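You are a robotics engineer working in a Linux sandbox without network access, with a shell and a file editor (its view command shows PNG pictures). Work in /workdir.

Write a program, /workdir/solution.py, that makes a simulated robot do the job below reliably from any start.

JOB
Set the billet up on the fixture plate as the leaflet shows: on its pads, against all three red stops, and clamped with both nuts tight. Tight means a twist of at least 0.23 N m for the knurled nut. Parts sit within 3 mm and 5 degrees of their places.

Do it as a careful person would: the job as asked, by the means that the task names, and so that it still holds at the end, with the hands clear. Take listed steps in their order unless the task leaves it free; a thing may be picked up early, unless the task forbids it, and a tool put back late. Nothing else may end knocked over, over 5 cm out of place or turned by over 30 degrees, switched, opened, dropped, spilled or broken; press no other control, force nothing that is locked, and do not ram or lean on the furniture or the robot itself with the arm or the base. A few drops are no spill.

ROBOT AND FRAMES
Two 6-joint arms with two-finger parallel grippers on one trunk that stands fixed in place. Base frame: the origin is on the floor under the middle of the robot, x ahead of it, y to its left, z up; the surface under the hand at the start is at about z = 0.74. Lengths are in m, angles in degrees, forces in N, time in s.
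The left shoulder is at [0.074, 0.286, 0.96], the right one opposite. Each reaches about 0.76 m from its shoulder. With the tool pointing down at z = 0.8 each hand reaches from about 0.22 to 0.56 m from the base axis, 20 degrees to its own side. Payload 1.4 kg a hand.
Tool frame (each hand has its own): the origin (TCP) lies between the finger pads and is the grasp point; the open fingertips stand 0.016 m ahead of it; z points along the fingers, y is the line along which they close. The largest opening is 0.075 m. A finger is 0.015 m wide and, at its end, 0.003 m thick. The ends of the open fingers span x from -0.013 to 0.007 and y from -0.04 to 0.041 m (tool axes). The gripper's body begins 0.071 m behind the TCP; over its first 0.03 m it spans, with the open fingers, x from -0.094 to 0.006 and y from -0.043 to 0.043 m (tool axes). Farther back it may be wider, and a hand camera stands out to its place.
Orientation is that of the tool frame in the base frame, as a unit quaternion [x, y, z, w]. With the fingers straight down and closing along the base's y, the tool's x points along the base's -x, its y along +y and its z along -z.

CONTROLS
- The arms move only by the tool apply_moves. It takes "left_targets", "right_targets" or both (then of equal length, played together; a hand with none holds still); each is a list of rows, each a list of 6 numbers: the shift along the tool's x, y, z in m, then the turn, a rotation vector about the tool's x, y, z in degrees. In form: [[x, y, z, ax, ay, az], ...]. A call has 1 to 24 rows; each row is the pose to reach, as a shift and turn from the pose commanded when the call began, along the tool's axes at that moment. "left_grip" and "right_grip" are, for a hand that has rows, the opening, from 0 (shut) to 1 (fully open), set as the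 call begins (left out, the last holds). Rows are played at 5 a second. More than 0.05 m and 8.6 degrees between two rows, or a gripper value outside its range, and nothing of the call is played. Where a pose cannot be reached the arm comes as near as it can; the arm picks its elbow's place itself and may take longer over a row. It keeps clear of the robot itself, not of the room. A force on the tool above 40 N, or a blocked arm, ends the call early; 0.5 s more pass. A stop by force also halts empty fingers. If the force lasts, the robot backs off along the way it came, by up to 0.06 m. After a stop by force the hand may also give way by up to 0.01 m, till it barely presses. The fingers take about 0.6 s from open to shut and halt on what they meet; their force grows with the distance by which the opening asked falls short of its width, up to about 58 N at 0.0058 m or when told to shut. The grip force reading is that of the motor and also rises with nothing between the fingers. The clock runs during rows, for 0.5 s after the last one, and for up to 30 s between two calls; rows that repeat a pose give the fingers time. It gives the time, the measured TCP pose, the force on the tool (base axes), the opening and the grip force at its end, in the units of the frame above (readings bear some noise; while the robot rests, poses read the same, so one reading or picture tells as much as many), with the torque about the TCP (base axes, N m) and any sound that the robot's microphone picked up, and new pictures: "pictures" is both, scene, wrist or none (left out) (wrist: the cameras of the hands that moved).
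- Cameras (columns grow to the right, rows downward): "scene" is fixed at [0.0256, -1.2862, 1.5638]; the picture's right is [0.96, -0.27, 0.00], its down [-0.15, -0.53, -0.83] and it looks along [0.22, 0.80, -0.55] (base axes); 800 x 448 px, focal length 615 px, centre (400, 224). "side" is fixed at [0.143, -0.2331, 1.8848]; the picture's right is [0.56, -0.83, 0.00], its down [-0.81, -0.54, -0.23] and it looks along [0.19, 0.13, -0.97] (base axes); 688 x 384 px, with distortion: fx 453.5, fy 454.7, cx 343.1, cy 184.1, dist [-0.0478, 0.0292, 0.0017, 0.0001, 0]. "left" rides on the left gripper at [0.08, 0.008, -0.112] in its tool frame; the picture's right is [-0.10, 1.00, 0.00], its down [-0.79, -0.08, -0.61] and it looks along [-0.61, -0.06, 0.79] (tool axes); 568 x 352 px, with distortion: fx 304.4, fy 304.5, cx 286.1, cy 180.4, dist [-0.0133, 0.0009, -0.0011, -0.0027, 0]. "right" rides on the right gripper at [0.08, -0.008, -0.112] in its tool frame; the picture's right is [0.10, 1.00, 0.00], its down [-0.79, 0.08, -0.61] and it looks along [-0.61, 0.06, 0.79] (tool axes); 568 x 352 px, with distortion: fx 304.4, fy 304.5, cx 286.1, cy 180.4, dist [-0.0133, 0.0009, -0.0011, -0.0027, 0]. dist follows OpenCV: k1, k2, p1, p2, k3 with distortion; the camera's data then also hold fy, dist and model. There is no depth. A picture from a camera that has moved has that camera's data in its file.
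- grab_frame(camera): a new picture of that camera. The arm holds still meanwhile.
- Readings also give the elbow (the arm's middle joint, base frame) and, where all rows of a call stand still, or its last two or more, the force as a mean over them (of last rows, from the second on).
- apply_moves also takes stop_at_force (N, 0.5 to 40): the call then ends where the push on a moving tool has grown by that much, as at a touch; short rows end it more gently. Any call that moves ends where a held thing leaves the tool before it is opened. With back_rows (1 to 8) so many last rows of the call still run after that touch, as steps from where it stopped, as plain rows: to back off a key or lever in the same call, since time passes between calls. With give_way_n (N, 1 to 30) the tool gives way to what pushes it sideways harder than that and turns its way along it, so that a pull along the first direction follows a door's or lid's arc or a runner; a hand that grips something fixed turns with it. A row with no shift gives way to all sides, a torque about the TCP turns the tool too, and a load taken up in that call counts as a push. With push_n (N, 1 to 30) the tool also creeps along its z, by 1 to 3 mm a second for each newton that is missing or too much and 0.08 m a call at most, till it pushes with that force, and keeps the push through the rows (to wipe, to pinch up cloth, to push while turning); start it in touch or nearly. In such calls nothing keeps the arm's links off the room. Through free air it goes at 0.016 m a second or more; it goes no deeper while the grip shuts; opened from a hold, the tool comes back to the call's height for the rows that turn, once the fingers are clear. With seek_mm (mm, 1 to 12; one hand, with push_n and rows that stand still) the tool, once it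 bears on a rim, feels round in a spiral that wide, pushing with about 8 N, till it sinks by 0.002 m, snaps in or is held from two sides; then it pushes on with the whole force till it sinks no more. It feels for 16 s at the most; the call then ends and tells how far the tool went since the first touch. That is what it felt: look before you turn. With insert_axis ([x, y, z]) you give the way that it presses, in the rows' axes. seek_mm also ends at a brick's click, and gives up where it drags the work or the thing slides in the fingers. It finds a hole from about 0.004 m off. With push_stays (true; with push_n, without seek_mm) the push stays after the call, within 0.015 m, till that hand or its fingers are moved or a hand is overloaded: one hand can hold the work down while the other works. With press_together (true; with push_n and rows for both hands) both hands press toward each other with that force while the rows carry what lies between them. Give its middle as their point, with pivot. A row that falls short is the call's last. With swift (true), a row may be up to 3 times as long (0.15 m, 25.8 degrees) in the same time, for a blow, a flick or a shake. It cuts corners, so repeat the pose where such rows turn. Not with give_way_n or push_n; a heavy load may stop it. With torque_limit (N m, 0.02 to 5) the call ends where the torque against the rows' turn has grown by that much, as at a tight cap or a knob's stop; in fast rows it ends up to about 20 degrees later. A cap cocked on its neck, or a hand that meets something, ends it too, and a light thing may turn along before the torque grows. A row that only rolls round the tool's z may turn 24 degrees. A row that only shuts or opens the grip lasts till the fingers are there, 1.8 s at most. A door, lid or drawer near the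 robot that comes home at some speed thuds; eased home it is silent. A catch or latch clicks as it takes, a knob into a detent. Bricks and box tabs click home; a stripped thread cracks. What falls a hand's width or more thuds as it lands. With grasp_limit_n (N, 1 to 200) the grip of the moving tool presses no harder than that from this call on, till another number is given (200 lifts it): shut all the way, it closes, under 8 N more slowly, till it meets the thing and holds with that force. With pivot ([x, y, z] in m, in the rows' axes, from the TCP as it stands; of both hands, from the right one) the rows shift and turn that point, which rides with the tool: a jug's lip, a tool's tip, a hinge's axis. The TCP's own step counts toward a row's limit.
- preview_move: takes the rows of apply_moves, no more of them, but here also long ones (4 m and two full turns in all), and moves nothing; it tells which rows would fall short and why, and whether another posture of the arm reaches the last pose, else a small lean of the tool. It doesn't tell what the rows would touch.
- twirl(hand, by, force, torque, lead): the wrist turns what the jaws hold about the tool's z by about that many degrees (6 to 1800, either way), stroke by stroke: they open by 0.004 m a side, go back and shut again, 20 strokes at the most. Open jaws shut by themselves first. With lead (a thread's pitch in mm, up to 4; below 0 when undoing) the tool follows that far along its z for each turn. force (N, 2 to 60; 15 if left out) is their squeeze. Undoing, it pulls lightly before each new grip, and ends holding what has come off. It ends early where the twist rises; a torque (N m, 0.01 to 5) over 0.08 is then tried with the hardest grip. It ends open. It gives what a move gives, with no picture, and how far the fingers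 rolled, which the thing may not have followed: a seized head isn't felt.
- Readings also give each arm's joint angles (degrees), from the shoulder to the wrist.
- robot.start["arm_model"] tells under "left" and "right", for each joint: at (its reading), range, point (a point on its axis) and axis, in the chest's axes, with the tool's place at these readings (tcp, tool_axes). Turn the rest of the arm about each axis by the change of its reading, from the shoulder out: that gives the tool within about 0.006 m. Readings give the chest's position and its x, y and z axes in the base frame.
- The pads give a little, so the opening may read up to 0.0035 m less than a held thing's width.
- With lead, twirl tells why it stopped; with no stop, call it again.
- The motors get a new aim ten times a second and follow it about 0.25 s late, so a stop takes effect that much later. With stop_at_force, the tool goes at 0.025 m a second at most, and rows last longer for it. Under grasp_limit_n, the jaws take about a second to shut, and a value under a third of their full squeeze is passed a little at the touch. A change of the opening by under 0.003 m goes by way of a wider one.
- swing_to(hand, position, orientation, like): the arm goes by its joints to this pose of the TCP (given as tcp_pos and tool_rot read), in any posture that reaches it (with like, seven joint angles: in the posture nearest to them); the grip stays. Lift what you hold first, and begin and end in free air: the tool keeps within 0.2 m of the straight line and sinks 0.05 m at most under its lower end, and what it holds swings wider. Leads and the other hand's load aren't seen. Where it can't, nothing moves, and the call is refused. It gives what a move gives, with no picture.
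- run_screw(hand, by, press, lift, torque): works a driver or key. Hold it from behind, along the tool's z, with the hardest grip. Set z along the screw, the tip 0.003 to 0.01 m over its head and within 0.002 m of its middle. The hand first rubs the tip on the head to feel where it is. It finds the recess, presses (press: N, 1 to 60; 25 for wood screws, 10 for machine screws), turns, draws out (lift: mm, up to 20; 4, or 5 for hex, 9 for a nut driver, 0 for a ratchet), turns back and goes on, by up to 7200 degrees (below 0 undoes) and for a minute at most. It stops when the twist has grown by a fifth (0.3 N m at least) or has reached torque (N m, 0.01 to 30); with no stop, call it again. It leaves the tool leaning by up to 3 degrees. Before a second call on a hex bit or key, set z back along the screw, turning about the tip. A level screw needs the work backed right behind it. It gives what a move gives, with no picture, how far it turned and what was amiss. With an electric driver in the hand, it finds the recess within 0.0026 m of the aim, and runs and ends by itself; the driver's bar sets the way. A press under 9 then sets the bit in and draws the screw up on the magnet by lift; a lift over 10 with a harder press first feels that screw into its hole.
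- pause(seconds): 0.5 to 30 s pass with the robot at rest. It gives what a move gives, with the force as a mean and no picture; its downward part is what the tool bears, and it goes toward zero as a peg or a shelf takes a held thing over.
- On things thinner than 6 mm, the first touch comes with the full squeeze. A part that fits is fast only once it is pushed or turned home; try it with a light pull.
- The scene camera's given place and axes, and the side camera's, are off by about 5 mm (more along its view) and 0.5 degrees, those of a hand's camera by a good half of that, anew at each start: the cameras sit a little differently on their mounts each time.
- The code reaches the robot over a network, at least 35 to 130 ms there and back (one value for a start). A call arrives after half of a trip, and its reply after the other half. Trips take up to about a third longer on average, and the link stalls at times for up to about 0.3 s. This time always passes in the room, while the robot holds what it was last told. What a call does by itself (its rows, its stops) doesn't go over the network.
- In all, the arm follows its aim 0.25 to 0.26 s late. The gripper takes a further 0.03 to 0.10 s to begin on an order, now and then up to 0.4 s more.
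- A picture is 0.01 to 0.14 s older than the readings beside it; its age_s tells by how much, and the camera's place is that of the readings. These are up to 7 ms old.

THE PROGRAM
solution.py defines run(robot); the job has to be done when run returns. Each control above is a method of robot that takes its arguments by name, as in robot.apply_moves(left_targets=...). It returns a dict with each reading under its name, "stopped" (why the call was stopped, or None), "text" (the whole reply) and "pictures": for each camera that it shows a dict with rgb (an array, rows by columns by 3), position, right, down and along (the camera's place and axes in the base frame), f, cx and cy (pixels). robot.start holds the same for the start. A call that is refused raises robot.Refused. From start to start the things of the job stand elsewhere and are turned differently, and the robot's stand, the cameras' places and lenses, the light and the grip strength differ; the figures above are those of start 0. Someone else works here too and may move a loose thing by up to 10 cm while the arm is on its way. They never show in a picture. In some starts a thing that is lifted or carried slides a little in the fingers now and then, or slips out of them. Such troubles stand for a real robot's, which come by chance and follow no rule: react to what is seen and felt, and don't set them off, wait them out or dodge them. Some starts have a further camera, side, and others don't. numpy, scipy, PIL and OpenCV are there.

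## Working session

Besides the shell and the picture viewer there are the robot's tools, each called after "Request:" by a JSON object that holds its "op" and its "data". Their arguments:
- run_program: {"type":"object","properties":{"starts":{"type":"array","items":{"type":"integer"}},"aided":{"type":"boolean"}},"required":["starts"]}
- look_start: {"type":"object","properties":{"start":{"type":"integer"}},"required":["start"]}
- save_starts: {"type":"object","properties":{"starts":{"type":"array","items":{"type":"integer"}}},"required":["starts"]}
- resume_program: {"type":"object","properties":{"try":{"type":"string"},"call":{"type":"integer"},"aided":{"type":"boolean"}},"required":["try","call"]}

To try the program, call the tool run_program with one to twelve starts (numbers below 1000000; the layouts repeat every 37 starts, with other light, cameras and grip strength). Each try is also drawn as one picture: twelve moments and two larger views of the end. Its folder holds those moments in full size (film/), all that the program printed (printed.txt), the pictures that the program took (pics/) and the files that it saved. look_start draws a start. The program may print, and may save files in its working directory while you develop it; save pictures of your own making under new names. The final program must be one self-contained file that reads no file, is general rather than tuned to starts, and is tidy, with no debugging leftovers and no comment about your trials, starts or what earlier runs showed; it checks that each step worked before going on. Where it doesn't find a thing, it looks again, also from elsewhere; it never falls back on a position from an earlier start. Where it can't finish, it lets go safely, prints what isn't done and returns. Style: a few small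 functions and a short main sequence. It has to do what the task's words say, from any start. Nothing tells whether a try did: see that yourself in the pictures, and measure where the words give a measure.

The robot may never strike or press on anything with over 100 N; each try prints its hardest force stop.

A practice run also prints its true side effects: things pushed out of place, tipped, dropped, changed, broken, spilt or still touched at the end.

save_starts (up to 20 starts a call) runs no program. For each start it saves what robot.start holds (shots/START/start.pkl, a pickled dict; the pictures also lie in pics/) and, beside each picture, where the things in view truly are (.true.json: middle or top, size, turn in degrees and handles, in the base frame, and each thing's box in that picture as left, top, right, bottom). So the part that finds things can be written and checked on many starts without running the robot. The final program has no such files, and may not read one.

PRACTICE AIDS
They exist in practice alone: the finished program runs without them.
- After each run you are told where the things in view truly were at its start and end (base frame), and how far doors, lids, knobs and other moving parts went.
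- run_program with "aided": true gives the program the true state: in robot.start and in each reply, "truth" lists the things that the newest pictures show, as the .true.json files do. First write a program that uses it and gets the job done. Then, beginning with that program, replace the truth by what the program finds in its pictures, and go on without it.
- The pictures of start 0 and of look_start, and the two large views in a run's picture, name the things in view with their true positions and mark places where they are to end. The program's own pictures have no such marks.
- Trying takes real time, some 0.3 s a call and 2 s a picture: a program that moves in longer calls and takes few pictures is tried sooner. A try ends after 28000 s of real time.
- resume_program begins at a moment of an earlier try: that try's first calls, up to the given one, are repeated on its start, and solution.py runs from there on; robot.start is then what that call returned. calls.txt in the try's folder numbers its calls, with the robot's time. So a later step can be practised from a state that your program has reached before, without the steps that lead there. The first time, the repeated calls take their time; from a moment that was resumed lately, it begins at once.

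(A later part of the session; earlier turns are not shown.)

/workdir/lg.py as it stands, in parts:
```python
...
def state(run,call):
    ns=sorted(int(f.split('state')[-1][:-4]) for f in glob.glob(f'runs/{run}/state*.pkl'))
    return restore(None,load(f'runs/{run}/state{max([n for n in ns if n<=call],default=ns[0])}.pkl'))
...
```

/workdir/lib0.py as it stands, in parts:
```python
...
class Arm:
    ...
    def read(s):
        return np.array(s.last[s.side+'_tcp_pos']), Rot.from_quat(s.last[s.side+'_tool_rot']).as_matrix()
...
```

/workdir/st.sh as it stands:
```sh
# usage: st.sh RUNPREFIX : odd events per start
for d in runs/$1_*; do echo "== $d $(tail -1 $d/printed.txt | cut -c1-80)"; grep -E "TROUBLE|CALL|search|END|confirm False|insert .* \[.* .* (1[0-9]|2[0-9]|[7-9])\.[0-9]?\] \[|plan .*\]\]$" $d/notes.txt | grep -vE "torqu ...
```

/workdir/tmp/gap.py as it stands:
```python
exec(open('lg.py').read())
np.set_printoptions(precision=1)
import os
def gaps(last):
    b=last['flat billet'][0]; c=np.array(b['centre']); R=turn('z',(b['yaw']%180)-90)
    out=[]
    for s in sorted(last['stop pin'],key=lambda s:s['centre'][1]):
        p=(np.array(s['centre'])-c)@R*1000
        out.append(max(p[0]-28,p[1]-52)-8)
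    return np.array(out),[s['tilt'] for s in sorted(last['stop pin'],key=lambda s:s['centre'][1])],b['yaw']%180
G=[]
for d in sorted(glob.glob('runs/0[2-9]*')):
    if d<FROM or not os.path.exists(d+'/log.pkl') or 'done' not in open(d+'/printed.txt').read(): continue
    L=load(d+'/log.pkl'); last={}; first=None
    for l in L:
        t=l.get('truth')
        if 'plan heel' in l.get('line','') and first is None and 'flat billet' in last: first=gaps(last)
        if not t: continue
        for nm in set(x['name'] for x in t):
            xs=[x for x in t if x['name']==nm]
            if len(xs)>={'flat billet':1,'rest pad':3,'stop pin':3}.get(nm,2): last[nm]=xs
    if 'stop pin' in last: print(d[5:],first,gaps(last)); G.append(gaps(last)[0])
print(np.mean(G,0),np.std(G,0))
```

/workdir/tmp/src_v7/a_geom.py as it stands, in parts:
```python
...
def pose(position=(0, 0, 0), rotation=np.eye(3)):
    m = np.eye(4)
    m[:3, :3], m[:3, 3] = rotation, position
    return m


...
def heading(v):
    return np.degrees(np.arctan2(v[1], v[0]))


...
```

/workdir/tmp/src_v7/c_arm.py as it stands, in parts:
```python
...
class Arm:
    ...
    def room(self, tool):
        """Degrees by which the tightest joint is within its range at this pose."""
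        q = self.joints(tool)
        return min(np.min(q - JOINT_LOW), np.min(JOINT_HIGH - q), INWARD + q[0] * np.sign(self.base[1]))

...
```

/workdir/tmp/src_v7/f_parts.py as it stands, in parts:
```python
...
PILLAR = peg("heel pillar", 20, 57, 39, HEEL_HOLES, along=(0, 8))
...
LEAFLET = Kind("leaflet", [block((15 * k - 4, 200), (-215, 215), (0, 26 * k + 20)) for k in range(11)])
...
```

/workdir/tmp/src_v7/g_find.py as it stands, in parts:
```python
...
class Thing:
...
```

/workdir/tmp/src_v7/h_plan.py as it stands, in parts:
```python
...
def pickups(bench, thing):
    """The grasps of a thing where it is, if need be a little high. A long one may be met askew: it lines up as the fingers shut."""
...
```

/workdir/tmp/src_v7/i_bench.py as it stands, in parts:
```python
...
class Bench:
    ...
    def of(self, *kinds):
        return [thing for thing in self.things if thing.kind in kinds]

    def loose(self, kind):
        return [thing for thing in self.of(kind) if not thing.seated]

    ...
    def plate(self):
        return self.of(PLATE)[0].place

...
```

Request:
{"op": "run_program", "data": {"starts": [3057,3020,3025,3046,3010,3018,3070,3066,3063], "aided": true}}

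```text
start 3057: the program ran to its end; ended at 3138 s after 1319 calls; force stops 0; side effects: none; picture: runs/048_start3057/film.png
truly, at the start (base frame, m): rest pad middle [0.43, 0.289, 0.753], turned 137.0 degrees; rest pad middle [0.399, 0.236, 0.753], turned -58.0 degrees; rest pad middle [0.381, 0.184, 0.753], turned 17.0 degrees; stop pin middle [0.401, 0.119, 0.762], turned 83.0 degrees; stop pin middle [0.425, -0.161, 0.762], turned 2.0 degrees; stop pin middle [0.502, 0.08, 0.762], turned -156.0 degrees; heel pillar middle [0.762, 0.086, 0.769], turned 72.0 degrees; heel pillar middle [0.387, -0.104, 0.769], turned -116.0 degrees; flat billet middle [0.651, -0.076, 0.755], turned -53.0 degrees; strap clamp middle [0.521, -0.439, 0.746], turned 145.0 degrees; clamp washer middle [0.664, -0.236, 0.76], turned -109.0 degrees; strap clamp middle [0.416, -0.381, 0.746], turned 115.0 degrees; clamp washer middle [0.645, -0.289, 0.76], turned -109.0 degrees; knurled nut middle [0.53, -0.281, 0.75], turned 162.0 degrees; knurled nut middle [0.515, -0.358, 0.75], turned -31.0 degrees; locator rack middle [0.54, 0.19, 0.75], turned -90.0 degrees
truly, at the end (base frame, m): rest pad middle [0.52, -0.14, 0.764], turned 92.0 degrees; rest pad middle [0.5, -0.06, 0.764], turned -28.0 degrees; rest pad middle [0.54, -0.06, 0.764], turned -56.0 degrees; stop pin middle [0.52, -0.039, 0.774], turned 128.0 degrees; stop pin middle [0.56, -0.14, 0.774], turned 2.0 degrees; stop pin middle [0.561, -0.08, 0.774], turned -172.0 degrees; heel pillar middle [0.52, 0.02, 0.779], turned 36.0 degrees; heel pillar middle [0.52, -0.22, 0.78], turned 169.0 degrees; flat billet middle [0.525, -0.099, 0.793], turned 89.0 degrees; strap clamp middle [0.519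, -0.185, 0.814], turned -89.0 degrees; clamp washer middle [0.52, -0.18, 0.822], turned -111.0 degrees; strap clamp middle [0.521, -0.014, 0.814], turned 89.0 degrees; clamp washer middle [0.52, -0.02, 0.822], turned -79.0 degrees; knurled nut middle [0.52, -0.18, 0.835], turned -67.0 degrees; knurled nut middle [0.52, -0.02, 0.835], turned -41.0 degrees; locator rack middle [0.54, 0.19, 0.75], turned -90.0 degrees
The billet is set up and clamped.
done
1319 2589 750

start 3020: the program ran to its end; ended at 2012 s after 890 calls; force stops 0; side effects: none; picture: runs/048_start3020/film.png
truly, at the start (base frame, m): rest pad middle [0.43, 0.289, 0.753], turned 137.0 degrees; rest pad middle [0.399, 0.236, 0.753], turned -58.0 degrees; rest pad middle [0.381, 0.184, 0.753], turned 17.0 degrees; stop pin middle [0.401, 0.119, 0.762], turned 83.0 degrees; stop pin middle [0.425, -0.161, 0.762], turned 2.0 degrees; stop pin middle [0.502, 0.08, 0.762], turned -156.0 degrees; heel pillar middle [0.762, 0.086, 0.769], turned 72.0 degrees; heel pillar middle [0.387, -0.104, 0.769], turned -116.0 degrees; flat billet middle [0.651, -0.076, 0.755], turned -53.0 degrees; strap clamp middle [0.521, -0.439, 0.746], turned 145.0 degrees; clamp washer middle [0.664, -0.236, 0.76], turned -109.0 degrees; strap clamp middle [0.416, -0.381, 0.746], turned 115.0 degrees; clamp washer middle [0.645, -0.289, 0.76], turned -109.0 degrees; knurled nut middle [0.53, -0.281, 0.75], turned 162.0 degrees; knurled nut middle [0.515, -0.358, 0.75], turned -31.0 degrees
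truly, at the end (base frame, m): rest pad middle [0.52, -0.14, 0.764], turned 92.0 degrees; rest pad middle [0.54, -0.06, 0.764], turned -90.0 degrees; rest pad middle [0.5, -0.06, 0.764], turned 17.0 degrees; stop pin middle [0.52, -0.039, 0.774], turned 129.0 degrees; stop pin middle [0.56, -0.14, 0.774], turned 2.0 degrees; stop pin middle [0.56, -0.08, 0.774], turned -171.0 degrees; heel pillar middle [0.52, 0.02, 0.779], turned 40.0 degrees; heel pillar middle [0.52, -0.22, 0.78], turned 169.0 degrees; flat billet middle [0.524, -0.099, 0.793], turned 90.0 degrees; strap clamp middle [0.52, -0.184, 0.814], turned -89.0 degrees; clamp washer middle [0.52, -0.18, 0.822], turned -110.0 degrees; strap clamp middle [0.521, -0.014, 0.814], turned 89.0 degrees; clamp washer middle [0.52, -0.02, 0.822], turned -79.0 degrees; knurled nut middle [0.52, -0.18, 0.835], turned -67.0 degrees; knurled nut middle [0.52, -0.02, 0.835], turned -23.0 degrees; locator rack middle [0.54, 0.19, 0.75], turned -90.0 degrees
The billet is set up and clamped.
done
890 1553 211

start 3025: the program ran to its end; ended at 2051 s after 917 calls; force stops 0; side effects: none; picture: runs/048_start3025/film.png
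truly, at the start (base frame, m): rest pad middle [0.526, 0.267, 0.753], turned -166.0 degrees; rest pad middle [0.571, 0.215, 0.76], turned 104.0 degrees; rest pad middle [0.505, 0.177, 0.753], turned 37.0 degrees; stop pin middle [0.458, 0.39, 0.762], turned -151.0 degrees; stop pin middle [0.406, 0.045, 0.762], turned -36.0 degrees; stop pin middle [0.424, 0.204, 0.762], turned -78.0 degrees; heel pillar middle [0.468, 0.206, 0.769], turned -4.0 degrees; heel pillar middle [0.436, 0.105, 0.769], turned -177.0 degrees; flat billet middle [0.674, -0.026, 0.755], turned 78.0 degrees; strap clamp middle [0.384, -0.335, 0.746], turned 115.0 degrees; clamp washer middle [0.697, -0.302, 0.76], turned -126.0 degrees; strap clamp middle [0.506, -0.383, 0.746], turned -57.0 degrees; clamp washer middle [0.664, -0.347, 0.76], turned -126.0 degrees; knurled nut middle [0.516, -0.275, 0.75], turned -136.0 degrees; knurled nut middle [0.627, -0.431, 0.75], turned 112.0 degrees
truly, at the end (base frame, m): rest pad middle [0.5, -0.01, 0.764], turned -134.0 degrees; rest pad middle [0.52, -0.09, 0.764], turned 44.0 degrees; rest pad middle [0.54, -0.01, 0.764], turned -22.0 degrees; stop pin middle [0.52, 0.011, 0.774], turned 102.0 degrees; stop pin middle [0.56, -0.09, 0.774], turned -65.0 degrees; stop pin middle [0.561, -0.03, 0.774], turned -99.0 degrees; heel pillar middle [0.52, 0.07, 0.779], turned 86.0 degrees; heel pillar middle [0.52, -0.17, 0.78], turned -147.0 degrees; flat billet middle [0.525, -0.049, 0.793], turned 89.0 degrees; strap clamp middle [0.52, -0.133, 0.814], turned -90.0 degrees; clamp washer middle [0.521, 0.03, 0.822], turned -99.0 degrees; strap clamp middle [0.52, 0.037, 0.814], turned 90.0 degrees; clamp washer middle [0.519, -0.13, 0.822], turned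 -112.0 degrees; knurled nut middle [0.52, -0.13, 0.835], turned -85.0 degrees; knurled nut middle [0.52, 0.03, 0.835], turned 55.0 degrees
The billet is set up and clamped.
done
917 1565 181

start 3046: the program ran to its end; ended at 1835 s after 827 calls; force stops 0; side effects: none; picture: runs/048_start3046/film.png
truly, at the start (base frame, m): rest pad middle [0.325, 0.342, 0.753], turned 87.0 degrees; rest pad middle [0.312, 0.134, 0.753], turned -28.0 degrees; rest pad middle [0.369, 0.185, 0.753], turned -54.0 degrees; stop pin middle [0.67, 0.309, 0.762], turned 71.0 degrees; stop pin middle [0.517, 0.452, 0.762], turned 94.0 degrees; stop pin middle [0.293, 0.224, 0.762], turned 106.0 degrees; heel pillar middle [0.566, 0.243, 0.769], turned 17.0 degrees; heel pillar middle [0.523, 0.082, 0.769], turned -77.0 degrees; flat billet middle [0.62, 0.034, 0.755], turned 68.0 degrees; strap clamp middle [0.352, -0.223, 0.746], turned 38.0 degrees; clamp washer middle [0.656, -0.27, 0.76], turned -125.0 degrees; strap clamp middle [0.334, -0.378, 0.746], turned -168.0 degrees; clamp washer middle [0.625, -0.316, 0.76], turned -125.0 degrees; knurled nut middle [0.553, -0.173, 0.75], turned 91.0 degrees; knurled nut middle [0.552, -0.387, 0.75], turned -8.0 degrees; locator rack middle [0.44, 0.29, 0.75], turned -90.0 degrees
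truly, at the end (base frame, m): rest pad middle [0.4, 0.04, 0.764], turned 11.0 degrees; rest pad middle [0.42, -0.04, 0.764], turned 31.0 degrees; rest pad middle [0.44, 0.04, 0.764], turned -23.0 degrees; stop pin middle [0.461, -0.04, 0.774], turned 27.0 degrees; stop pin middle [0.461, 0.02, 0.774], turned 45.0 degrees; stop pin middle [0.42, 0.061, 0.774], turned 63.0 degrees; heel pillar middle [0.42, 0.12, 0.78], turned -58.0 degrees; heel pillar middle [0.42, -0.12, 0.78], turned -122.0 degrees; flat billet middle [0.425, 0.001, 0.793], turned 90.0 degrees; strap clamp middle [0.421, 0.084, 0.814], turned 90.0 degrees; clamp washer middle [0.419, -0.08, 0.822], turned -96.0 degrees; strap clamp middle [0.42, -0.086, 0.814], turned -90.0 degrees; clamp washer middle [0.42, 0.08, 0.822], turned -81.0 degrees; knurled nut middle [0.42, 0.08, 0.835], turned 76.0 degrees; knurled nut middle [0.42, -0.08, 0.835], turned 113.0 degrees; locator rack middle [0.44, 0.29, 0.75], turned -90.0 degrees
The billet is set up and clamped.
done
827 1449 187

start 3010: the program ran to its end; ended at 1961 s after 883 calls; force stops 0; side effects: none; picture: runs/048_start3010/film.png
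truly, at the start (base frame, m): rest pad middle [0.454, 0.408, 0.753], turned -140.0 degrees; rest pad middle [0.484, 0.217, 0.753], turned 93.0 degrees; rest pad middle [0.487, 0.109, 0.753], turned 128.0 degrees; stop pin middle [0.285, 0.357, 0.762], turned -40.0 degrees; stop pin middle [0.236, 0.05, 0.762], turned 60.0 degrees; stop pin middle [0.498, 0.421, 0.762], turned -14.0 degrees; heel pillar middle [0.499, 0.175, 0.769], turned 72.0 degrees; heel pillar middle [0.256, 0.2, 0.769], turned -118.0 degrees; flat billet middle [0.523, 0.008, 0.755], turned 55.0 degrees; strap clamp middle [0.351, -0.412, 0.746], turned -4.0 degrees; clamp washer middle [0.593, -0.268, 0.76], turned -88.0 degrees; strap clamp middle [0.296, -0.22, 0.746], turned -169.0 degrees; clamp washer middle [0.595, -0.324, 0.76], turned -88.0 degrees; knurled nut middle [0.532, -0.093, 0.75], turned -154.0 degrees; knurled nut middle [0.553, -0.203, 0.75], turned -40.0 degrees; locator rack middle [0.39, 0.29, 0.75], turned -90.0 degrees
truly, at the end (base frame, m): rest pad middle [0.39, 0.04, 0.764], turned 175.0 degrees; rest pad middle [0.35, 0.04, 0.764], turned 18.0 degrees; stop pin middle [0.41, -0.04, 0.774], turned -57.0 degrees; stop pin middle [0.37, 0.061, 0.774], turned 88.0 degrees; stop pin middle [0.411, 0.02, 0.774], turned -63.0 degrees; heel pillar middle [0.37, -0.12, 0.78], turned 7.0 degrees; heel pillar middle [0.37, 0.12, 0.779], turned -44.0 degrees; flat billet middle [0.375, 0.001, 0.793], turned 89.0 degrees; strap clamp middle [0.371, 0.087, 0.814], turned 90.0 degrees; clamp washer middle [0.369, -0.08, 0.822], turned -42.0 degrees; strap clamp middle [0.37, -0.085, 0.814], turned -89.0 degrees; clamp washer middle [0.37, 0.08, 0.822], turned -29.0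 degrees; knurled nut middle [0.37, 0.08, 0.835], turned -126.0 degrees; knurled nut middle [0.37, -0.08, 0.835], turned -19.0 degrees; locator rack middle [0.39, 0.29, 0.75], turned -90.0 degrees; washer stand middle [0.591, -0.296, 0.751], turned -87.0 degrees
The billet is set up and clamped.
done
883 1562 223

start 3018: the program ran to its end; ended at 1846 s after 828 calls; force stops 0; side effects: none; picture: runs/048_start3018/film.png
truly, at the start (base frame, m): rest pad middle [0.295, 0.311, 0.753], turned -41.0 degrees; rest pad middle [0.34, 0.24, 0.761], turned -90.0 degrees; rest pad middle [0.489, 0.026, 0.753], turned 81.0 degrees; stop pin middle [0.265, 0.139, 0.762], turned -77.0 degrees; stop pin middle [0.512, 0.277, 0.762], turned 65.0 degrees; stop pin middle [0.304, 0.183, 0.762], turned -109.0 degrees; heel pillar middle [0.475, 0.344, 0.769], turned 4.0 degrees; heel pillar middle [0.57, 0.077, 0.769], turned 73.0 degrees; flat billet middle [0.539, -0.147, 0.755], turned -136.0 degrees; strap clamp middle [0.331, -0.465, 0.746], turned 21.0 degrees; clamp washer middle [0.394, -0.312, 0.76], turned -91.0 degrees; strap clamp middle [0.274, -0.378, 0.746], turned -173.0 degrees; clamp washer middle [0.393, -0.368, 0.76], turned -91.0 degrees; knurled nut middle [0.469, -0.278, 0.75], turned 11.0 degrees; knurled nut middle [0.498, -0.388, 0.75], turned 16.0 degrees; locator rack middle [0.39, 0.24, 0.75], turned -90.0 degrees
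truly, at the end (base frame, m): rest pad middle [0.39, -0.01, 0.764], turned -71.0 degrees; rest pad middle [0.35, -0.01, 0.764], turned -151.0 degrees; rest pad middle [0.37, -0.09, 0.764], turned 15.0 degrees; stop pin middle [0.41, -0.09, 0.774], turned -93.0 degrees; stop pin middle [0.411, -0.03, 0.774], turned 63.0 degrees; stop pin middle [0.37, 0.01, 0.774], turned -139.0 degrees; heel pillar middle [0.37, 0.07, 0.779], turned -86.0 degrees; heel pillar middle [0.37, -0.17, 0.779], turned 25.0 degrees; flat billet middle [0.375, -0.05, 0.793], turned -91.0 degrees; strap clamp middle [0.37, 0.036, 0.814], turned 90.0 degrees; clamp washer middle [0.371, 0.03, 0.822], turned -64.0 degrees; strap clamp middle [0.37, -0.137, 0.814], turned -90.0 degrees; clamp washer middle [0.369, -0.13, 0.822], turned -40.0 degrees; knurled nut middle [0.37, -0.13, 0.835], turned 40.0 degrees; knurled nut middle [0.37, 0.03, 0.835], turned 82.0 degrees; washer stand middle [0.391, -0.34, 0.751], turned -91.0 degrees
The billet is set up and clamped.
done
828 1471 215

start 3070: the program ran to its end; ended at 1894 s after 855 calls; force stops 0; side effects: none; picture: runs/048_start3070/film.png
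truly, at the start (base frame, m): rest pad middle [0.53, 0.321, 0.753], turned 146.0 degrees; rest pad middle [0.39, 0.19, 0.761], turned -90.0 degrees; rest pad middle [0.39, 0.14, 0.761], turned -90.0 degrees; stop pin middle [0.542, -0.029, 0.762], turned 17.0 degrees; stop pin middle [0.311, 0.187, 0.762], turned -90.0 degrees; stop pin middle [0.61, 0.171, 0.762], turned 89.0 degrees; heel pillar middle [0.289, -0.105, 0.769], turned 136.0 degrees; heel pillar middle [0.282, 0.13, 0.769], turned 3.0 degrees; flat billet middle [0.583, 0.084, 0.755], turned -167.0 degrees; strap clamp middle [0.315, -0.328, 0.746], turned -84.0 degrees; clamp washer middle [0.529, -0.409, 0.76], turned -110.0 degrees; strap clamp middle [0.367, -0.4, 0.746], turned -90.0 degrees; clamp washer middle [0.51, -0.462, 0.76], turned -110.0 degrees; knurled nut middle [0.631, -0.148, 0.75], turned 117.0 degrees; knurled nut middle [0.473, -0.328, 0.75], turned 61.0 degrees; locator rack middle [0.44, 0.19, 0.75], turned -90.0 degrees
truly, at the end (base frame, m): rest pad middle [0.44, -0.06, 0.764], turned 101.0 degrees; rest pad middle [0.4, -0.06, 0.764], turned -165.0 degrees; rest pad middle [0.42, -0.14, 0.764], turned -75.0 degrees; stop pin middle [0.46, -0.14, 0.774], turned 17.0 degrees; stop pin middle [0.42, -0.039, 0.774], turned -180.0 degrees; stop pin middle [0.461, -0.08, 0.774], turned 61.0 degrees; heel pillar middle [0.42, -0.22, 0.779], turned 46.0 degrees; heel pillar middle [0.42, 0.02, 0.779], turned -12.0 degrees; flat billet middle [0.425, -0.099, 0.793], turned 90.0 degrees; strap clamp middle [0.42, -0.187, 0.814], turned -90.0 degrees; clamp washer middle [0.419, -0.18, 0.822], turned -80.0 degrees; strap clamp middle [0.421, -0.016, 0.814], turned 90.0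 degrees; clamp washer middle [0.42, -0.019, 0.822], turned -50.0 degrees; knurled nut middle [0.42, -0.02, 0.835], turned 157.0 degrees; knurled nut middle [0.42, -0.18, 0.835], turned 83.0 degrees; washer stand middle [0.519, -0.435, 0.751], turned -109.0 degrees
The billet is set up and clamped.
done
855 1496 194

start 3066: the program ran to its end; ended at 1764 s after 805 calls; force stops 0; side effects: none; picture: runs/048_start3066/film.png
truly, at the start (base frame, m): rest pad middle [0.291, 0.233, 0.753], turned -111.0 degrees; rest pad middle [0.301, 0.08, 0.753], turned 46.0 degrees; rest pad middle [0.346, 0.014, 0.753], turned 127.0 degrees; stop pin middle [0.509, 0.199, 0.762], turned -4.0 degrees; stop pin middle [0.509, -0.025, 0.762], turned 166.0 degrees; stop pin middle [0.262, 0.162, 0.762], turned -54.0 degrees; heel pillar middle [0.245, 0.1, 0.769], turned 3.0 degrees; heel pillar middle [0.241, -0.067, 0.769], turned -173.0 degrees; flat billet middle [0.523, -0.128, 0.755], turned -102.0 degrees; strap clamp middle [0.268, -0.498, 0.746], turned 94.0 degrees; clamp washer middle [0.504, -0.38, 0.76], turned -59.0 degrees; strap clamp middle [0.359, -0.382, 0.746], turned -9.0 degrees; clamp washer middle [0.533, -0.428, 0.76], turned -59.0 degrees; knurled nut middle [0.516, -0.224, 0.75], turned -156.0 degrees; knurled nut middle [0.371, -0.45, 0.75], turned 65.0 degrees; locator rack middle [0.39, 0.14, 0.75], turned -90.0 degrees
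truly, at the end (base frame, m): rest pad middle [0.35, -0.11, 0.764], turned -157.0 degrees; rest pad middle [0.39, -0.11, 0.764], turned 31.0 degrees; rest pad middle [0.37, -0.19, 0.764], turned 97.0 degrees; stop pin middle [0.411, -0.13, 0.774], turned -34.0 degrees; stop pin middle [0.41, -0.19, 0.774], turned 151.0 degrees; stop pin middle [0.37, -0.089, 0.774], turned -27.0 degrees; heel pillar middle [0.37, -0.27, 0.779], turned -87.0 degrees; heel pillar middle [0.37, -0.03, 0.78], turned 172.0 degrees; flat billet middle [0.375, -0.149, 0.793], turned -91.0 degrees; strap clamp middle [0.37, -0.237, 0.814], turned -90.0 degrees; clamp washer middle [0.37, -0.071, 0.822], turned -14.0 degrees; strap clamp middle [0.371, -0.067, 0.814], turned 90.0 degrees; clamp washer middle [0.369, -0.23, 0.822], turned -27.0 degrees; knurled nut middle [0.37, -0.23, 0.835], turned -155.0 degrees; knurled nut middle [0.37, -0.07, 0.835], turned 142.0 degrees; washer stand middle [0.517, -0.402, 0.751], turned -58.0 degrees
The billet is set up and clamped.
done
805 1374 181

start 3063: the program ran to its end; ended at 1953 s after 849 calls; force stops 0; side effects: none; picture: runs/048_start3063/film.png
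truly, at the start (base frame, m): rest pad middle [0.376, 0.379, 0.753], turned -13.0 degrees; rest pad middle [0.345, 0.308, 0.753], turned 63.0 degrees; rest pad middle [0.491, 0.137, 0.753], turned 161.0 degrees; stop pin middle [0.497, 0.4, 0.762], turned -56.0 degrees; stop pin middle [0.395, 0.331, 0.762], turned -110.0 degrees; stop pin middle [0.358, 0.107, 0.762], turned -49.0 degrees; heel pillar middle [0.627, 0.152, 0.769], turned -173.0 degrees; heel pillar middle [0.645, 0.213, 0.769], turned -155.0 degrees; flat billet middle [0.605, -0.128, 0.755], turned -179.0 degrees; strap clamp middle [0.363, -0.296, 0.746], turned 144.0 degrees; clamp washer middle [0.653, -0.242, 0.76], turned -83.0 degrees; strap clamp middle [0.466, -0.41, 0.746], turned -3.0 degrees; clamp washer middle [0.66, -0.298, 0.76], turned -83.0 degrees; knurled nut middle [0.454, -0.264, 0.75], turned -45.0 degrees; knurled nut middle [0.614, -0.425, 0.75], turned 59.0 degrees; locator rack middle [0.49, 0.24, 0.75], turned -90.0 degrees
truly, at the end (base frame, m): rest pad middle [0.47, -0.09, 0.764], turned -88.0 degrees; rest pad middle [0.45, -0.01, 0.764], turned 131.0 degrees; stop pin middle [0.511, -0.03, 0.774], turned -100.0 degrees; stop pin middle [0.47, 0.011, 0.774], turned 130.0 degrees; stop pin middle [0.511, -0.09, 0.774], turned -80.0 degrees; heel pillar middle [0.47, -0.17, 0.78], turned 125.0 degrees; heel pillar middle [0.47, 0.07, 0.779], turned 160.0 degrees; flat billet middle [0.475, -0.049, 0.793], turned -90.0 degrees; strap clamp middle [0.471, -0.135, 0.814], turned -90.0 degrees; clamp washer middle [0.47, -0.13, 0.822], turned -69.0 degrees; strap clamp middle [0.471, 0.034, 0.814], turned 90.0 degrees; clamp washer middle [0.47, 0.03, 0.822],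 turned -39.0 degrees; knurled nut middle [0.47, -0.13, 0.835], turned 13.0 degrees; knurled nut middle [0.47, 0.03, 0.835], turned 91.0 degrees; locator rack middle [0.49, 0.24, 0.75], turned -90.0 degrees
The billet is set up and clamped.
done
849 1561 210
```

```bash
cd /workdir && bash st.sh 048 150 32 | grep -v "insert 0 0"; (echo "FROM='runs/048'"; cat tmp/gap.py) | python - 2>&1 | tail -10 | cut -c1-150
```

```text
== runs/048_start3010 883 1562 223
138 TROUBLE the pad is no longer where it was
147 search 3 [(1.37, array([0.482, 0.208, 0.753]), 1.0), (1.12, array([0.544, 0.095, 0.748]), 0.0)]
147 plan pad left (-80, 0, 0, False) 0.7 12.1 [[0.24, -0.14, 0.75], [0.0, 1.0, 0.0]]
== runs/048_start3018 828 1471 215
163 TROUBLE the pad is no longer where it was
174 search 3 [(1.09, array([ 0.483, -0.034,  0.748]), 0.0)]
== runs/048_start3020 890 1553 211
190 insert 1 0 [0 0] [ 0.6  0.4 10.8] [-6. -3. 10.]
291 plan billet left (45, 0, -35, True) 19.9 31.9 [[0.39, 0.13, 0.74], [0.0, 0.0, 1.0]]
== runs/048_start3025 917 1565 181
258 insert 1 0 [0 0] [ 8.8 -6.  13.5] [ 1. -1.  4.]
302 plan billet right (40, 0, -35, True) 21.3 32.1 [[0.42, -0.45, 0.74], [0.0, 0.0, 1.0]]
== runs/048_start3046 827 1449 187
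== runs/048_start3057 1319 2589 750
106 TROUBLE the pad is no longer where it was
117 search 3 [(1.59, array([0.399, 0.234, 0.753]), 1.0), (1.44, array([0.43 , 0.287, 0.753]), 1.0), (1.05, array([0.44 , 0.117, 0.748]), 0.0)]
117 plan pad left (-95, 0, 0, False) 1.1 12.5 [[0.41, -0.01, 0.75], [-0.87, 0.5, 0.0]]
206 insert 1 0 [0 0] [ 7.1 -6.9 12.4] [-0.  0.  3.]
210 insert -1 0 [0 0] [ 0.3 -0.4 10.1] [-0.  2.  4.]
227 insert 2 0 [0 0] [ 7.5 -7.7 11.8] [-2.  2.  2.]
357 plan billet left (45, 0, -35, True) 16.2 28.2 [[0.39, 0.13, 0.74], [0.0, 0.0, 1.0]]
475 TROUBLE the heel pillar could not be gripped
486 search 3 [(0.5, array([0.759, 0.082, 0.768]), 1.0)]
497 search 7 [(0.5, array([0.759, 0.082, 0.768]), 1.0)]
559 search all [(0.61, array([ 0.59 , -0.219,  0.75 ]), 0.0)]
559 TROUBLE the heel pillar could not be gripped
567 search 3 [(0.47, array([ 0.573, -0.118,  0.775]), 0.0)]
580 search 7 [(0.51, array([0.522, 0.017, 0.781]), 1.0)]
642 search all [(0.47, array([ 0.4  , -0.367,  0.762]), 0.0)]
647 TROUBLE the heel pillar is no longer where it was
655 search 3 [(0.43, array([ 0.481, -0.247,  0.775]), 0.0)]
665 search 7 [(0.43, array([ 0.481, -0.247,  0.775]), 0.0)]
727 search all [(0.44, array([ 0.512, -0.048,  0.775]), 0.0)]
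727 plan heel pillar right (-95, 90, 0, False) 6.1 17.3 [[0.39, -0.23, 0.75], [0.0, 1.0, 0.0]]
733 TROUBLE the heel pillar could not be gripped
745 search 3 [(0.91, array([ 0.512, -0.203,  0.793]), 1.0)]
750 TROUBLE the heel pillar is no longer where it was
759 search 3 [(0.56, array([0.525, 0.016, 0.781]), 1.0)]
772 search 7 [(0.41, array([0.525, 0.016, 0.78 ]), 1.0)]
834 search all [(0.44, array([0.76 , 0.081, 0.769]), 1.0)]
== runs/048_start3063 849 1561 210
287 plan billet right (15, 0, -35, False) 2.0 10.5 [[0.34, 0.18, 0.74], [0.0, 0.0, 1.0]]
346 plan heel pillar left (30, 0, 0, False) 1.6 8.7 [[0.46, 0.07, 0.75], [0.0, 0.0, 1.0]]
== runs/048_start3066 805 1374 181
== runs/048_start3070 855 1496 194
414 TROUBLE the right hand met something on its way down
421 search 3 [(1.54, array([ 0.366, -0.4  ,  0.746]), 1.0), (1.06, array([ 0.277, -0.32 ,  0.746]), 1.0)]
048_start3010 (array([-0., -0.,  0.]), [3, 4, 4], 90.0) (array([-0.3, -0.3, -0.1]), [1, 3, 4], 89.0)
048_start3018 (array([-0., -0.,  0.]), [2, 3, 0], 90.0) (array([-0.3, -0.4, -0.1]), [0, 3, 1], 89.0)
048_start3020 (array([0., 0., 0.]), [2, 2, 2], 90.0) (array([0., 0., 0.]), [0, 0, 2], 90.0)
048_start3025 (array([ 0.7, -0.3, -0.1]), [2, 4, 4], 89.0) (array([-0.3, -0.3, -0.1]), [0, 4, 4], 89.0)
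048_start3046 (array([0., 0., 0.]), [3, 4, 4], 90.0) (array([0., 0., 0.]), [2, 3, 4], 90.0)
048_start3057 (array([ 0.7, -0.3, -0.1]), [2, 4, 4], 89.0) (array([-0.3, -0.3, -0.1]), [0, 2, 4], 89.0)
048_start3063 (array([-0.3, -0.3, -0.1]), [1, 3, 3], 89.0) (array([-0.3, -0.3, -0.1]), [0, 2, 3], 89.0)
048_start3066 (array([-0., -0.,  0.]), [3, 4, 4], 90.0) (array([-0.3, -0.3, -0.1]), [0, 3, 4], 89.0)
048_start3070 (array([0., 0., 0.]), [3, 4, 2], 90.0) (array([-0.3, -0.3, -0.1]), [1, 3, 3], 89.0)
[-0.2 -0.3 -0.1] [0.1 0.1 0. ]
```

```bash
cd /workdir && sed -n '/^4[3-9][0-9] /,/^9[0-9][0-9] /p' runs/048_start3057/notes.txt | grep -vE "checkpoint|plugs|line up" | cut -c1-170 | head -60; grep -E "plan heel|stock" runs/048_start3020/notes.txt runs/048_start3057/notes.txt | cut -c1-250; cat > tmp/x.py <<'E'
exec(open('lg.py').read())
for run,c in (('048_start3057',475),('048_start3020',420)):
    B=state(run,c); print(run,B.plate[:3,3]*1000,B.of(LEAFLET)[0].place[:3,3]*1000,heading(B.of(LEAFLET)[0].place[:,0]))
    for t in B.loose(PILLAR):
        print(t.centre*1000,t.score)
        for dx in (-4,-2,0,2,4,8):
            u=Thing(PILLAR,pose([dx/1000,0,0])@t.place); B.things.remove(t)
            P=pickups(B,u); B.things.append(t)
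            print(dx,[(w[0].side,w[1],w[3],round(g.cost,1),round(w[0].room(g.tool),1)) for w,g in sorted(P.items(),key=lambda x:x[1].cost)[:4]])
        break
E
python - < tmp/x.py
```

```text
434 approach []
434 refine [1.   1.45] [0.  0.6 0.1]
434 plan heel pillar left (68, 0, 8, False) 12.1 21.1 direct
440 approach []
440 refine [1.01 1.41] [-1.4 -0.5 -0.3]
440 plan heel pillar left (66, 0, 8, False) 19.8 28.4 direct
446 approach []
446 refine [0.96 1.52] [0.4 0.7 0. ]
446 plan heel pillar right (0, 0, 0, False) 0.1 0.5 direct
454 approach [(1.2, array([ 0.4, -0.6,  0.5])), (1.1, array([ 0.4, -0.6,  0.5]))]
454 refine [1.36 1.07] [-0.   0.   0.4]
457 refine [1.33 1.07 1.09] [-0.1  0.   0.2]
460 gripped 0.0189 [ 0.3 -0.2  1.5]
467 insert 0 0 [0 0] [0.2 0.3 0.1] [2. 0. 2.]
475 refine [1.33 0.96] [ 0.5  0.1 -0. ]
475 confirm True [ 0.5  0.1 -0.   0.   0.   0. ]
475 TROUBLE the heel pillar could not be gripped
486 search 3 [(0.5, array([0.759, 0.082, 0.768]), 1.0)]
497 search 7 [(0.5, array([0.759, 0.082, 0.768]), 1.0)]
559 search all [(0.61, array([ 0.59 , -0.219,  0.75 ]), 0.0)]
559 TROUBLE the heel pillar could not be gripped
567 search 3 [(0.47, array([ 0.573, -0.118,  0.775]), 0.0)]
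580 search 7 [(0.51, array([0.522, 0.017, 0.781]), 1.0)]
642 search all [(0.47, array([ 0.4  , -0.367,  0.762]), 0.0)]
642 plan heel pillar right (45, 0, 0, False) 4.7 8.8 direct
647 approach []
647 refine [0.98 0.17] [-1.  -2.4 -0.4]
647 refine [0.97 0.17] [-0.6 -2.4 -0.4]
647 TROUBLE the heel pillar is no longer where it was
655 search 3 [(0.43, array([ 0.481, -0.247,  0.775]), 0.0)]
665 search 7 [(0.43, array([ 0.481, -0.247,  0.775]), 0.0)]
727 search all [(0.44, array([ 0.512, -0.048,  0.775]), 0.0)]
727 plan heel pillar right (-95, 90, 0, False) 6.1 17.3 [[0.39, -0.23, 0.75], [0.0, 1.0, 0.0]]
733 approach []
733 refine [0.76] [ 2.2 -2.2  0. ]
733 TROUBLE the heel pillar could not be gripped
745 search 3 [(0.91, array([ 0.512, -0.203,  0.793]), 1.0)]
745 plan heel pillar right (25, 0, 0, False) 2.7 4.2 direct
750 approach []
750 refine [0.55 0.26] [2.4 5.  0.2]
750 refine [0.62 0.  ] [6.7 5.7 0.2]
750 TROUBLE the heel pillar is no longer where it was
759 search 3 [(0.56, array([0.525, 0.016, 0.781]), 1.0)]
772 search 7 [(0.41, array([0.525, 0.016, 0.78 ]), 1.0)]
834 search all [(0.44, array([0.76 , 0.081, 0.769]), 1.0)]
834 plan heel pillar left (68, 0, 8, False) 12.5 21.5 direct
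839 approach []
839 refine [1.   1.47] [0.  1.7 0. ]
843 refine [0.99 1.46 1.74] [-0.4  0.4  0.1]
849 gripped 0.0189 [ 0.8  0.4 -0.5]
861 insert 0 0 [0 0] [ 4.5 -3.5  9.8] [-4.  3.  5.]
867 insert 0 0 [0 0] [ 3.1 -1.7  1.3] [-1.  0. -0.]
876 refine [1.28 0.8 ] [-0.7  0.2  0.2]
876 confirm True [-0.7  0.2  0.2  0.   0.   0. ]
876 plan strap right (5, 0, -3, False) 0.2 1.2 direct
887 approach [(1.67, array([-0.3,  0.1,  0.3]))]
887 refine [1.91 1.8  1.81] [-0.1  0.   0.2]
890 refine [1.91 1.8  1.78 1.66] [-0.1 -0.1  0.2]
893 gripped 0.0254 [-0.6  0.1  1.6]
905 insert 0 0 [0 0] [0.5 0.8 1.5] [ 1.  1. -2.]
runs/048_start3020/notes.txt:94 stock [16, 12] lea0.88 rac1.76 was1.09 bil0.94 str1.68 str1.49 nut1.69 nut1.68 sto1.46 sto1.35 sto1.11 pad1.55 pad1.52 pad1.42 was1.23 was1.10 hee0.96 hee0.81
runs/048_start3020/notes.txt:354 plan heel pillar left (68, 0, 8, False) 12.5 21.6 direct
runs/048_start3020/notes.txt:361 plan heel pillar left (68, 0, 8, False) 19.7 28.7 direct
runs/048_start3020/notes.txt:402 plan heel pillar right (0, 0, 0, False) 0.1 0.5 direct
runs/048_start3057/notes.txt:94 stock [16, 12] lea0.88 rac1.70 was1.11 bil1.01 str1.65 str1.50 nut1.69 nut1.66 sto1.46 sto1.39 sto1.12 pad1.54 pad1.53 pad1.44 was1.22 was1.06 hee0.88 hee0.67
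runs/048_start3057/notes.txt:421 plan heel pillar left (68, 0, 8, False) 19.8 28.8 direct
runs/048_start3057/notes.txt:428 plan heel pillar left (66, 0, 8, False) 20.3 28.9 direct
runs/048_start3057/notes.txt:434 plan heel pillar left (68, 0, 8, False) 12.1 21.1 direct
runs/048_start3057/notes.txt:440 plan heel pillar left (66, 0, 8, False) 19.8 28.4 direct
runs/048_start3057/notes.txt:446 plan heel pillar right (0, 0, 0, False) 0.1 0.5 direct
runs/048_start3057/notes.txt:642 plan heel pillar right (45, 0, 0, False) 4.7 8.8 direct
runs/048_start3057/notes.txt:727 plan heel pillar right (-95, 90, 0, False) 6.1 17.3 [[0.39, -0.23, 0.75], [0.0, 1.0, 0.0]]
runs/048_start3057/notes.txt:745 plan heel pillar right (25, 0, 0, False) 2.7 4.2 direct
runs/048_start3057/notes.txt:834 plan heel pillar left (68, 0, 8, False) 12.5 21.5 direct
048_start3057 [ 518.07 -103.1   765.  ] [ 830.07 -101.1   740.  ] -6.000000000000001
048_start3020 [ 517.77 -103.13  765.  ] [ 829.77 -101.13  740.  ] -6.000000000000001
[ 385.05 -105.9   768.48] 0.9645377609827039
-4 [('right', 0, 0, 0.1, 38.9), ('right', 5, 0, 0.2, 46.7), ('right', -5, 0, 0.2, 31.1), ('right', 10, 0, 0.3, 51.9)]
-2 [('right', 0, 0, 0.1, 38.6), ('right', 5, 0, 0.2, 46.4), ('right', -5, 0, 0.2, 30.8), ('right', 10, 0, 0.3, 52.1)]
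0 [('right', 0, 0, 0.1, 38.4), ('right', 5, 0, 0.2, 46.2), ('right', -5, 0, 0.2, 30.5), ('right', 10, 0, 0.3, 52.2)]
2 [('right', 0, 0, 0.1, 38.1), ('right', 5, 0, 0.2, 46.0), ('right', -5, 0, 0.2, 30.1), ('right', 10, 0, 0.3, 52.4)]
4 [('right', 0, 0, 0.1, 37.8), ('right', 5, 0, 0.2, 45.7), ('right', -5, 0, 0.2, 29.8), ('right', 10, 0, 0.3, 52.5)]
8 [('right', 0, 0, 0.1, 37.3), ('right', 5, 0, 0.2, 45.2), ('right', -5, 0, 0.2, 29.2), ('right', 10, 0, 0.3, 52.8)]
```

```bash
cd /workdir && ls src tmp | head -120 && wc -l src/*.py
```

```text
src:
a_geom.py
b_view.py
c_arm.py
d_shapes.py
e_fit.py
f_parts.py
g_find.py
h_plan.py
i_bench.py
j_move.py
k_do.py
w_run.py
x_basic.py
x_dev.py
x_exp.py

tmp:
a.png
an7.py
b.png
c.png
c10.py
c11.py
c9.py
cal0.pkl
cal13.pkl
cal2.pkl
cal23.pkl
cal37.pkl
cal7.pkl
cal74.pkl
cal_024_start0.pkl
cal_024_start20.pkl
cal_024_start4.pkl
cal_024_start9.pkl
cal_036_start1006.pkl
cls.py
cov.py
d23.py
d6.py
e1.py
e2.py
e3.py
e30.py
e4.py
e5.py
e6.py
e7.py
ed.py
es.py
expo.py
feas.err
feas.py
feas.txt
fingers.pkl
gap.py
glare.py
i1.py
lean.py
load.txt
m1.py
m2.py
m3.py
m4.py
m5.py
n1.py
n2.py
p1.py
p2.py
p3.py
plates.pkl
pp.py
r1.py
r2.py
r3.py
r4.py
r5.py
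scenes0.png
scenes12.png
scenes18.png
scenes24.png
scenes30.png
scenes6.png
shift.py
sol_024.py
sol_031.py
sol_036.py
src_v1
src_v2
src_v3
src_v4
src_v5
src_v6
src_v7
sv.py
sv100.pkl
sv101.pkl
sv111.pkl
sv120.pkl
sv125.pkl
sv128.pkl
sv134.pkl
sv146.pkl
tint.py
uv.py
v1.py
v2.py
v3.py
v4.py
v5.py
v6.py
v7.py
v8.py
wide.py
x.py
x2.py
  101 src/a_geom.py
  123 src/b_view.py
  225 src/c_arm.py
   67 src/d_shapes.py
   93 src/e_fit.py
   55 src/f_parts.py
  127 src/g_find.py
  216 src/h_plan.py
  122 src/i_bench.py
  138 src/j_move.py
  295 src/k_do.py
   24 src/w_run.py
   37 src/x_basic.py
   41 src/x_dev.py
   63 src/x_exp.py
 1727 total
```

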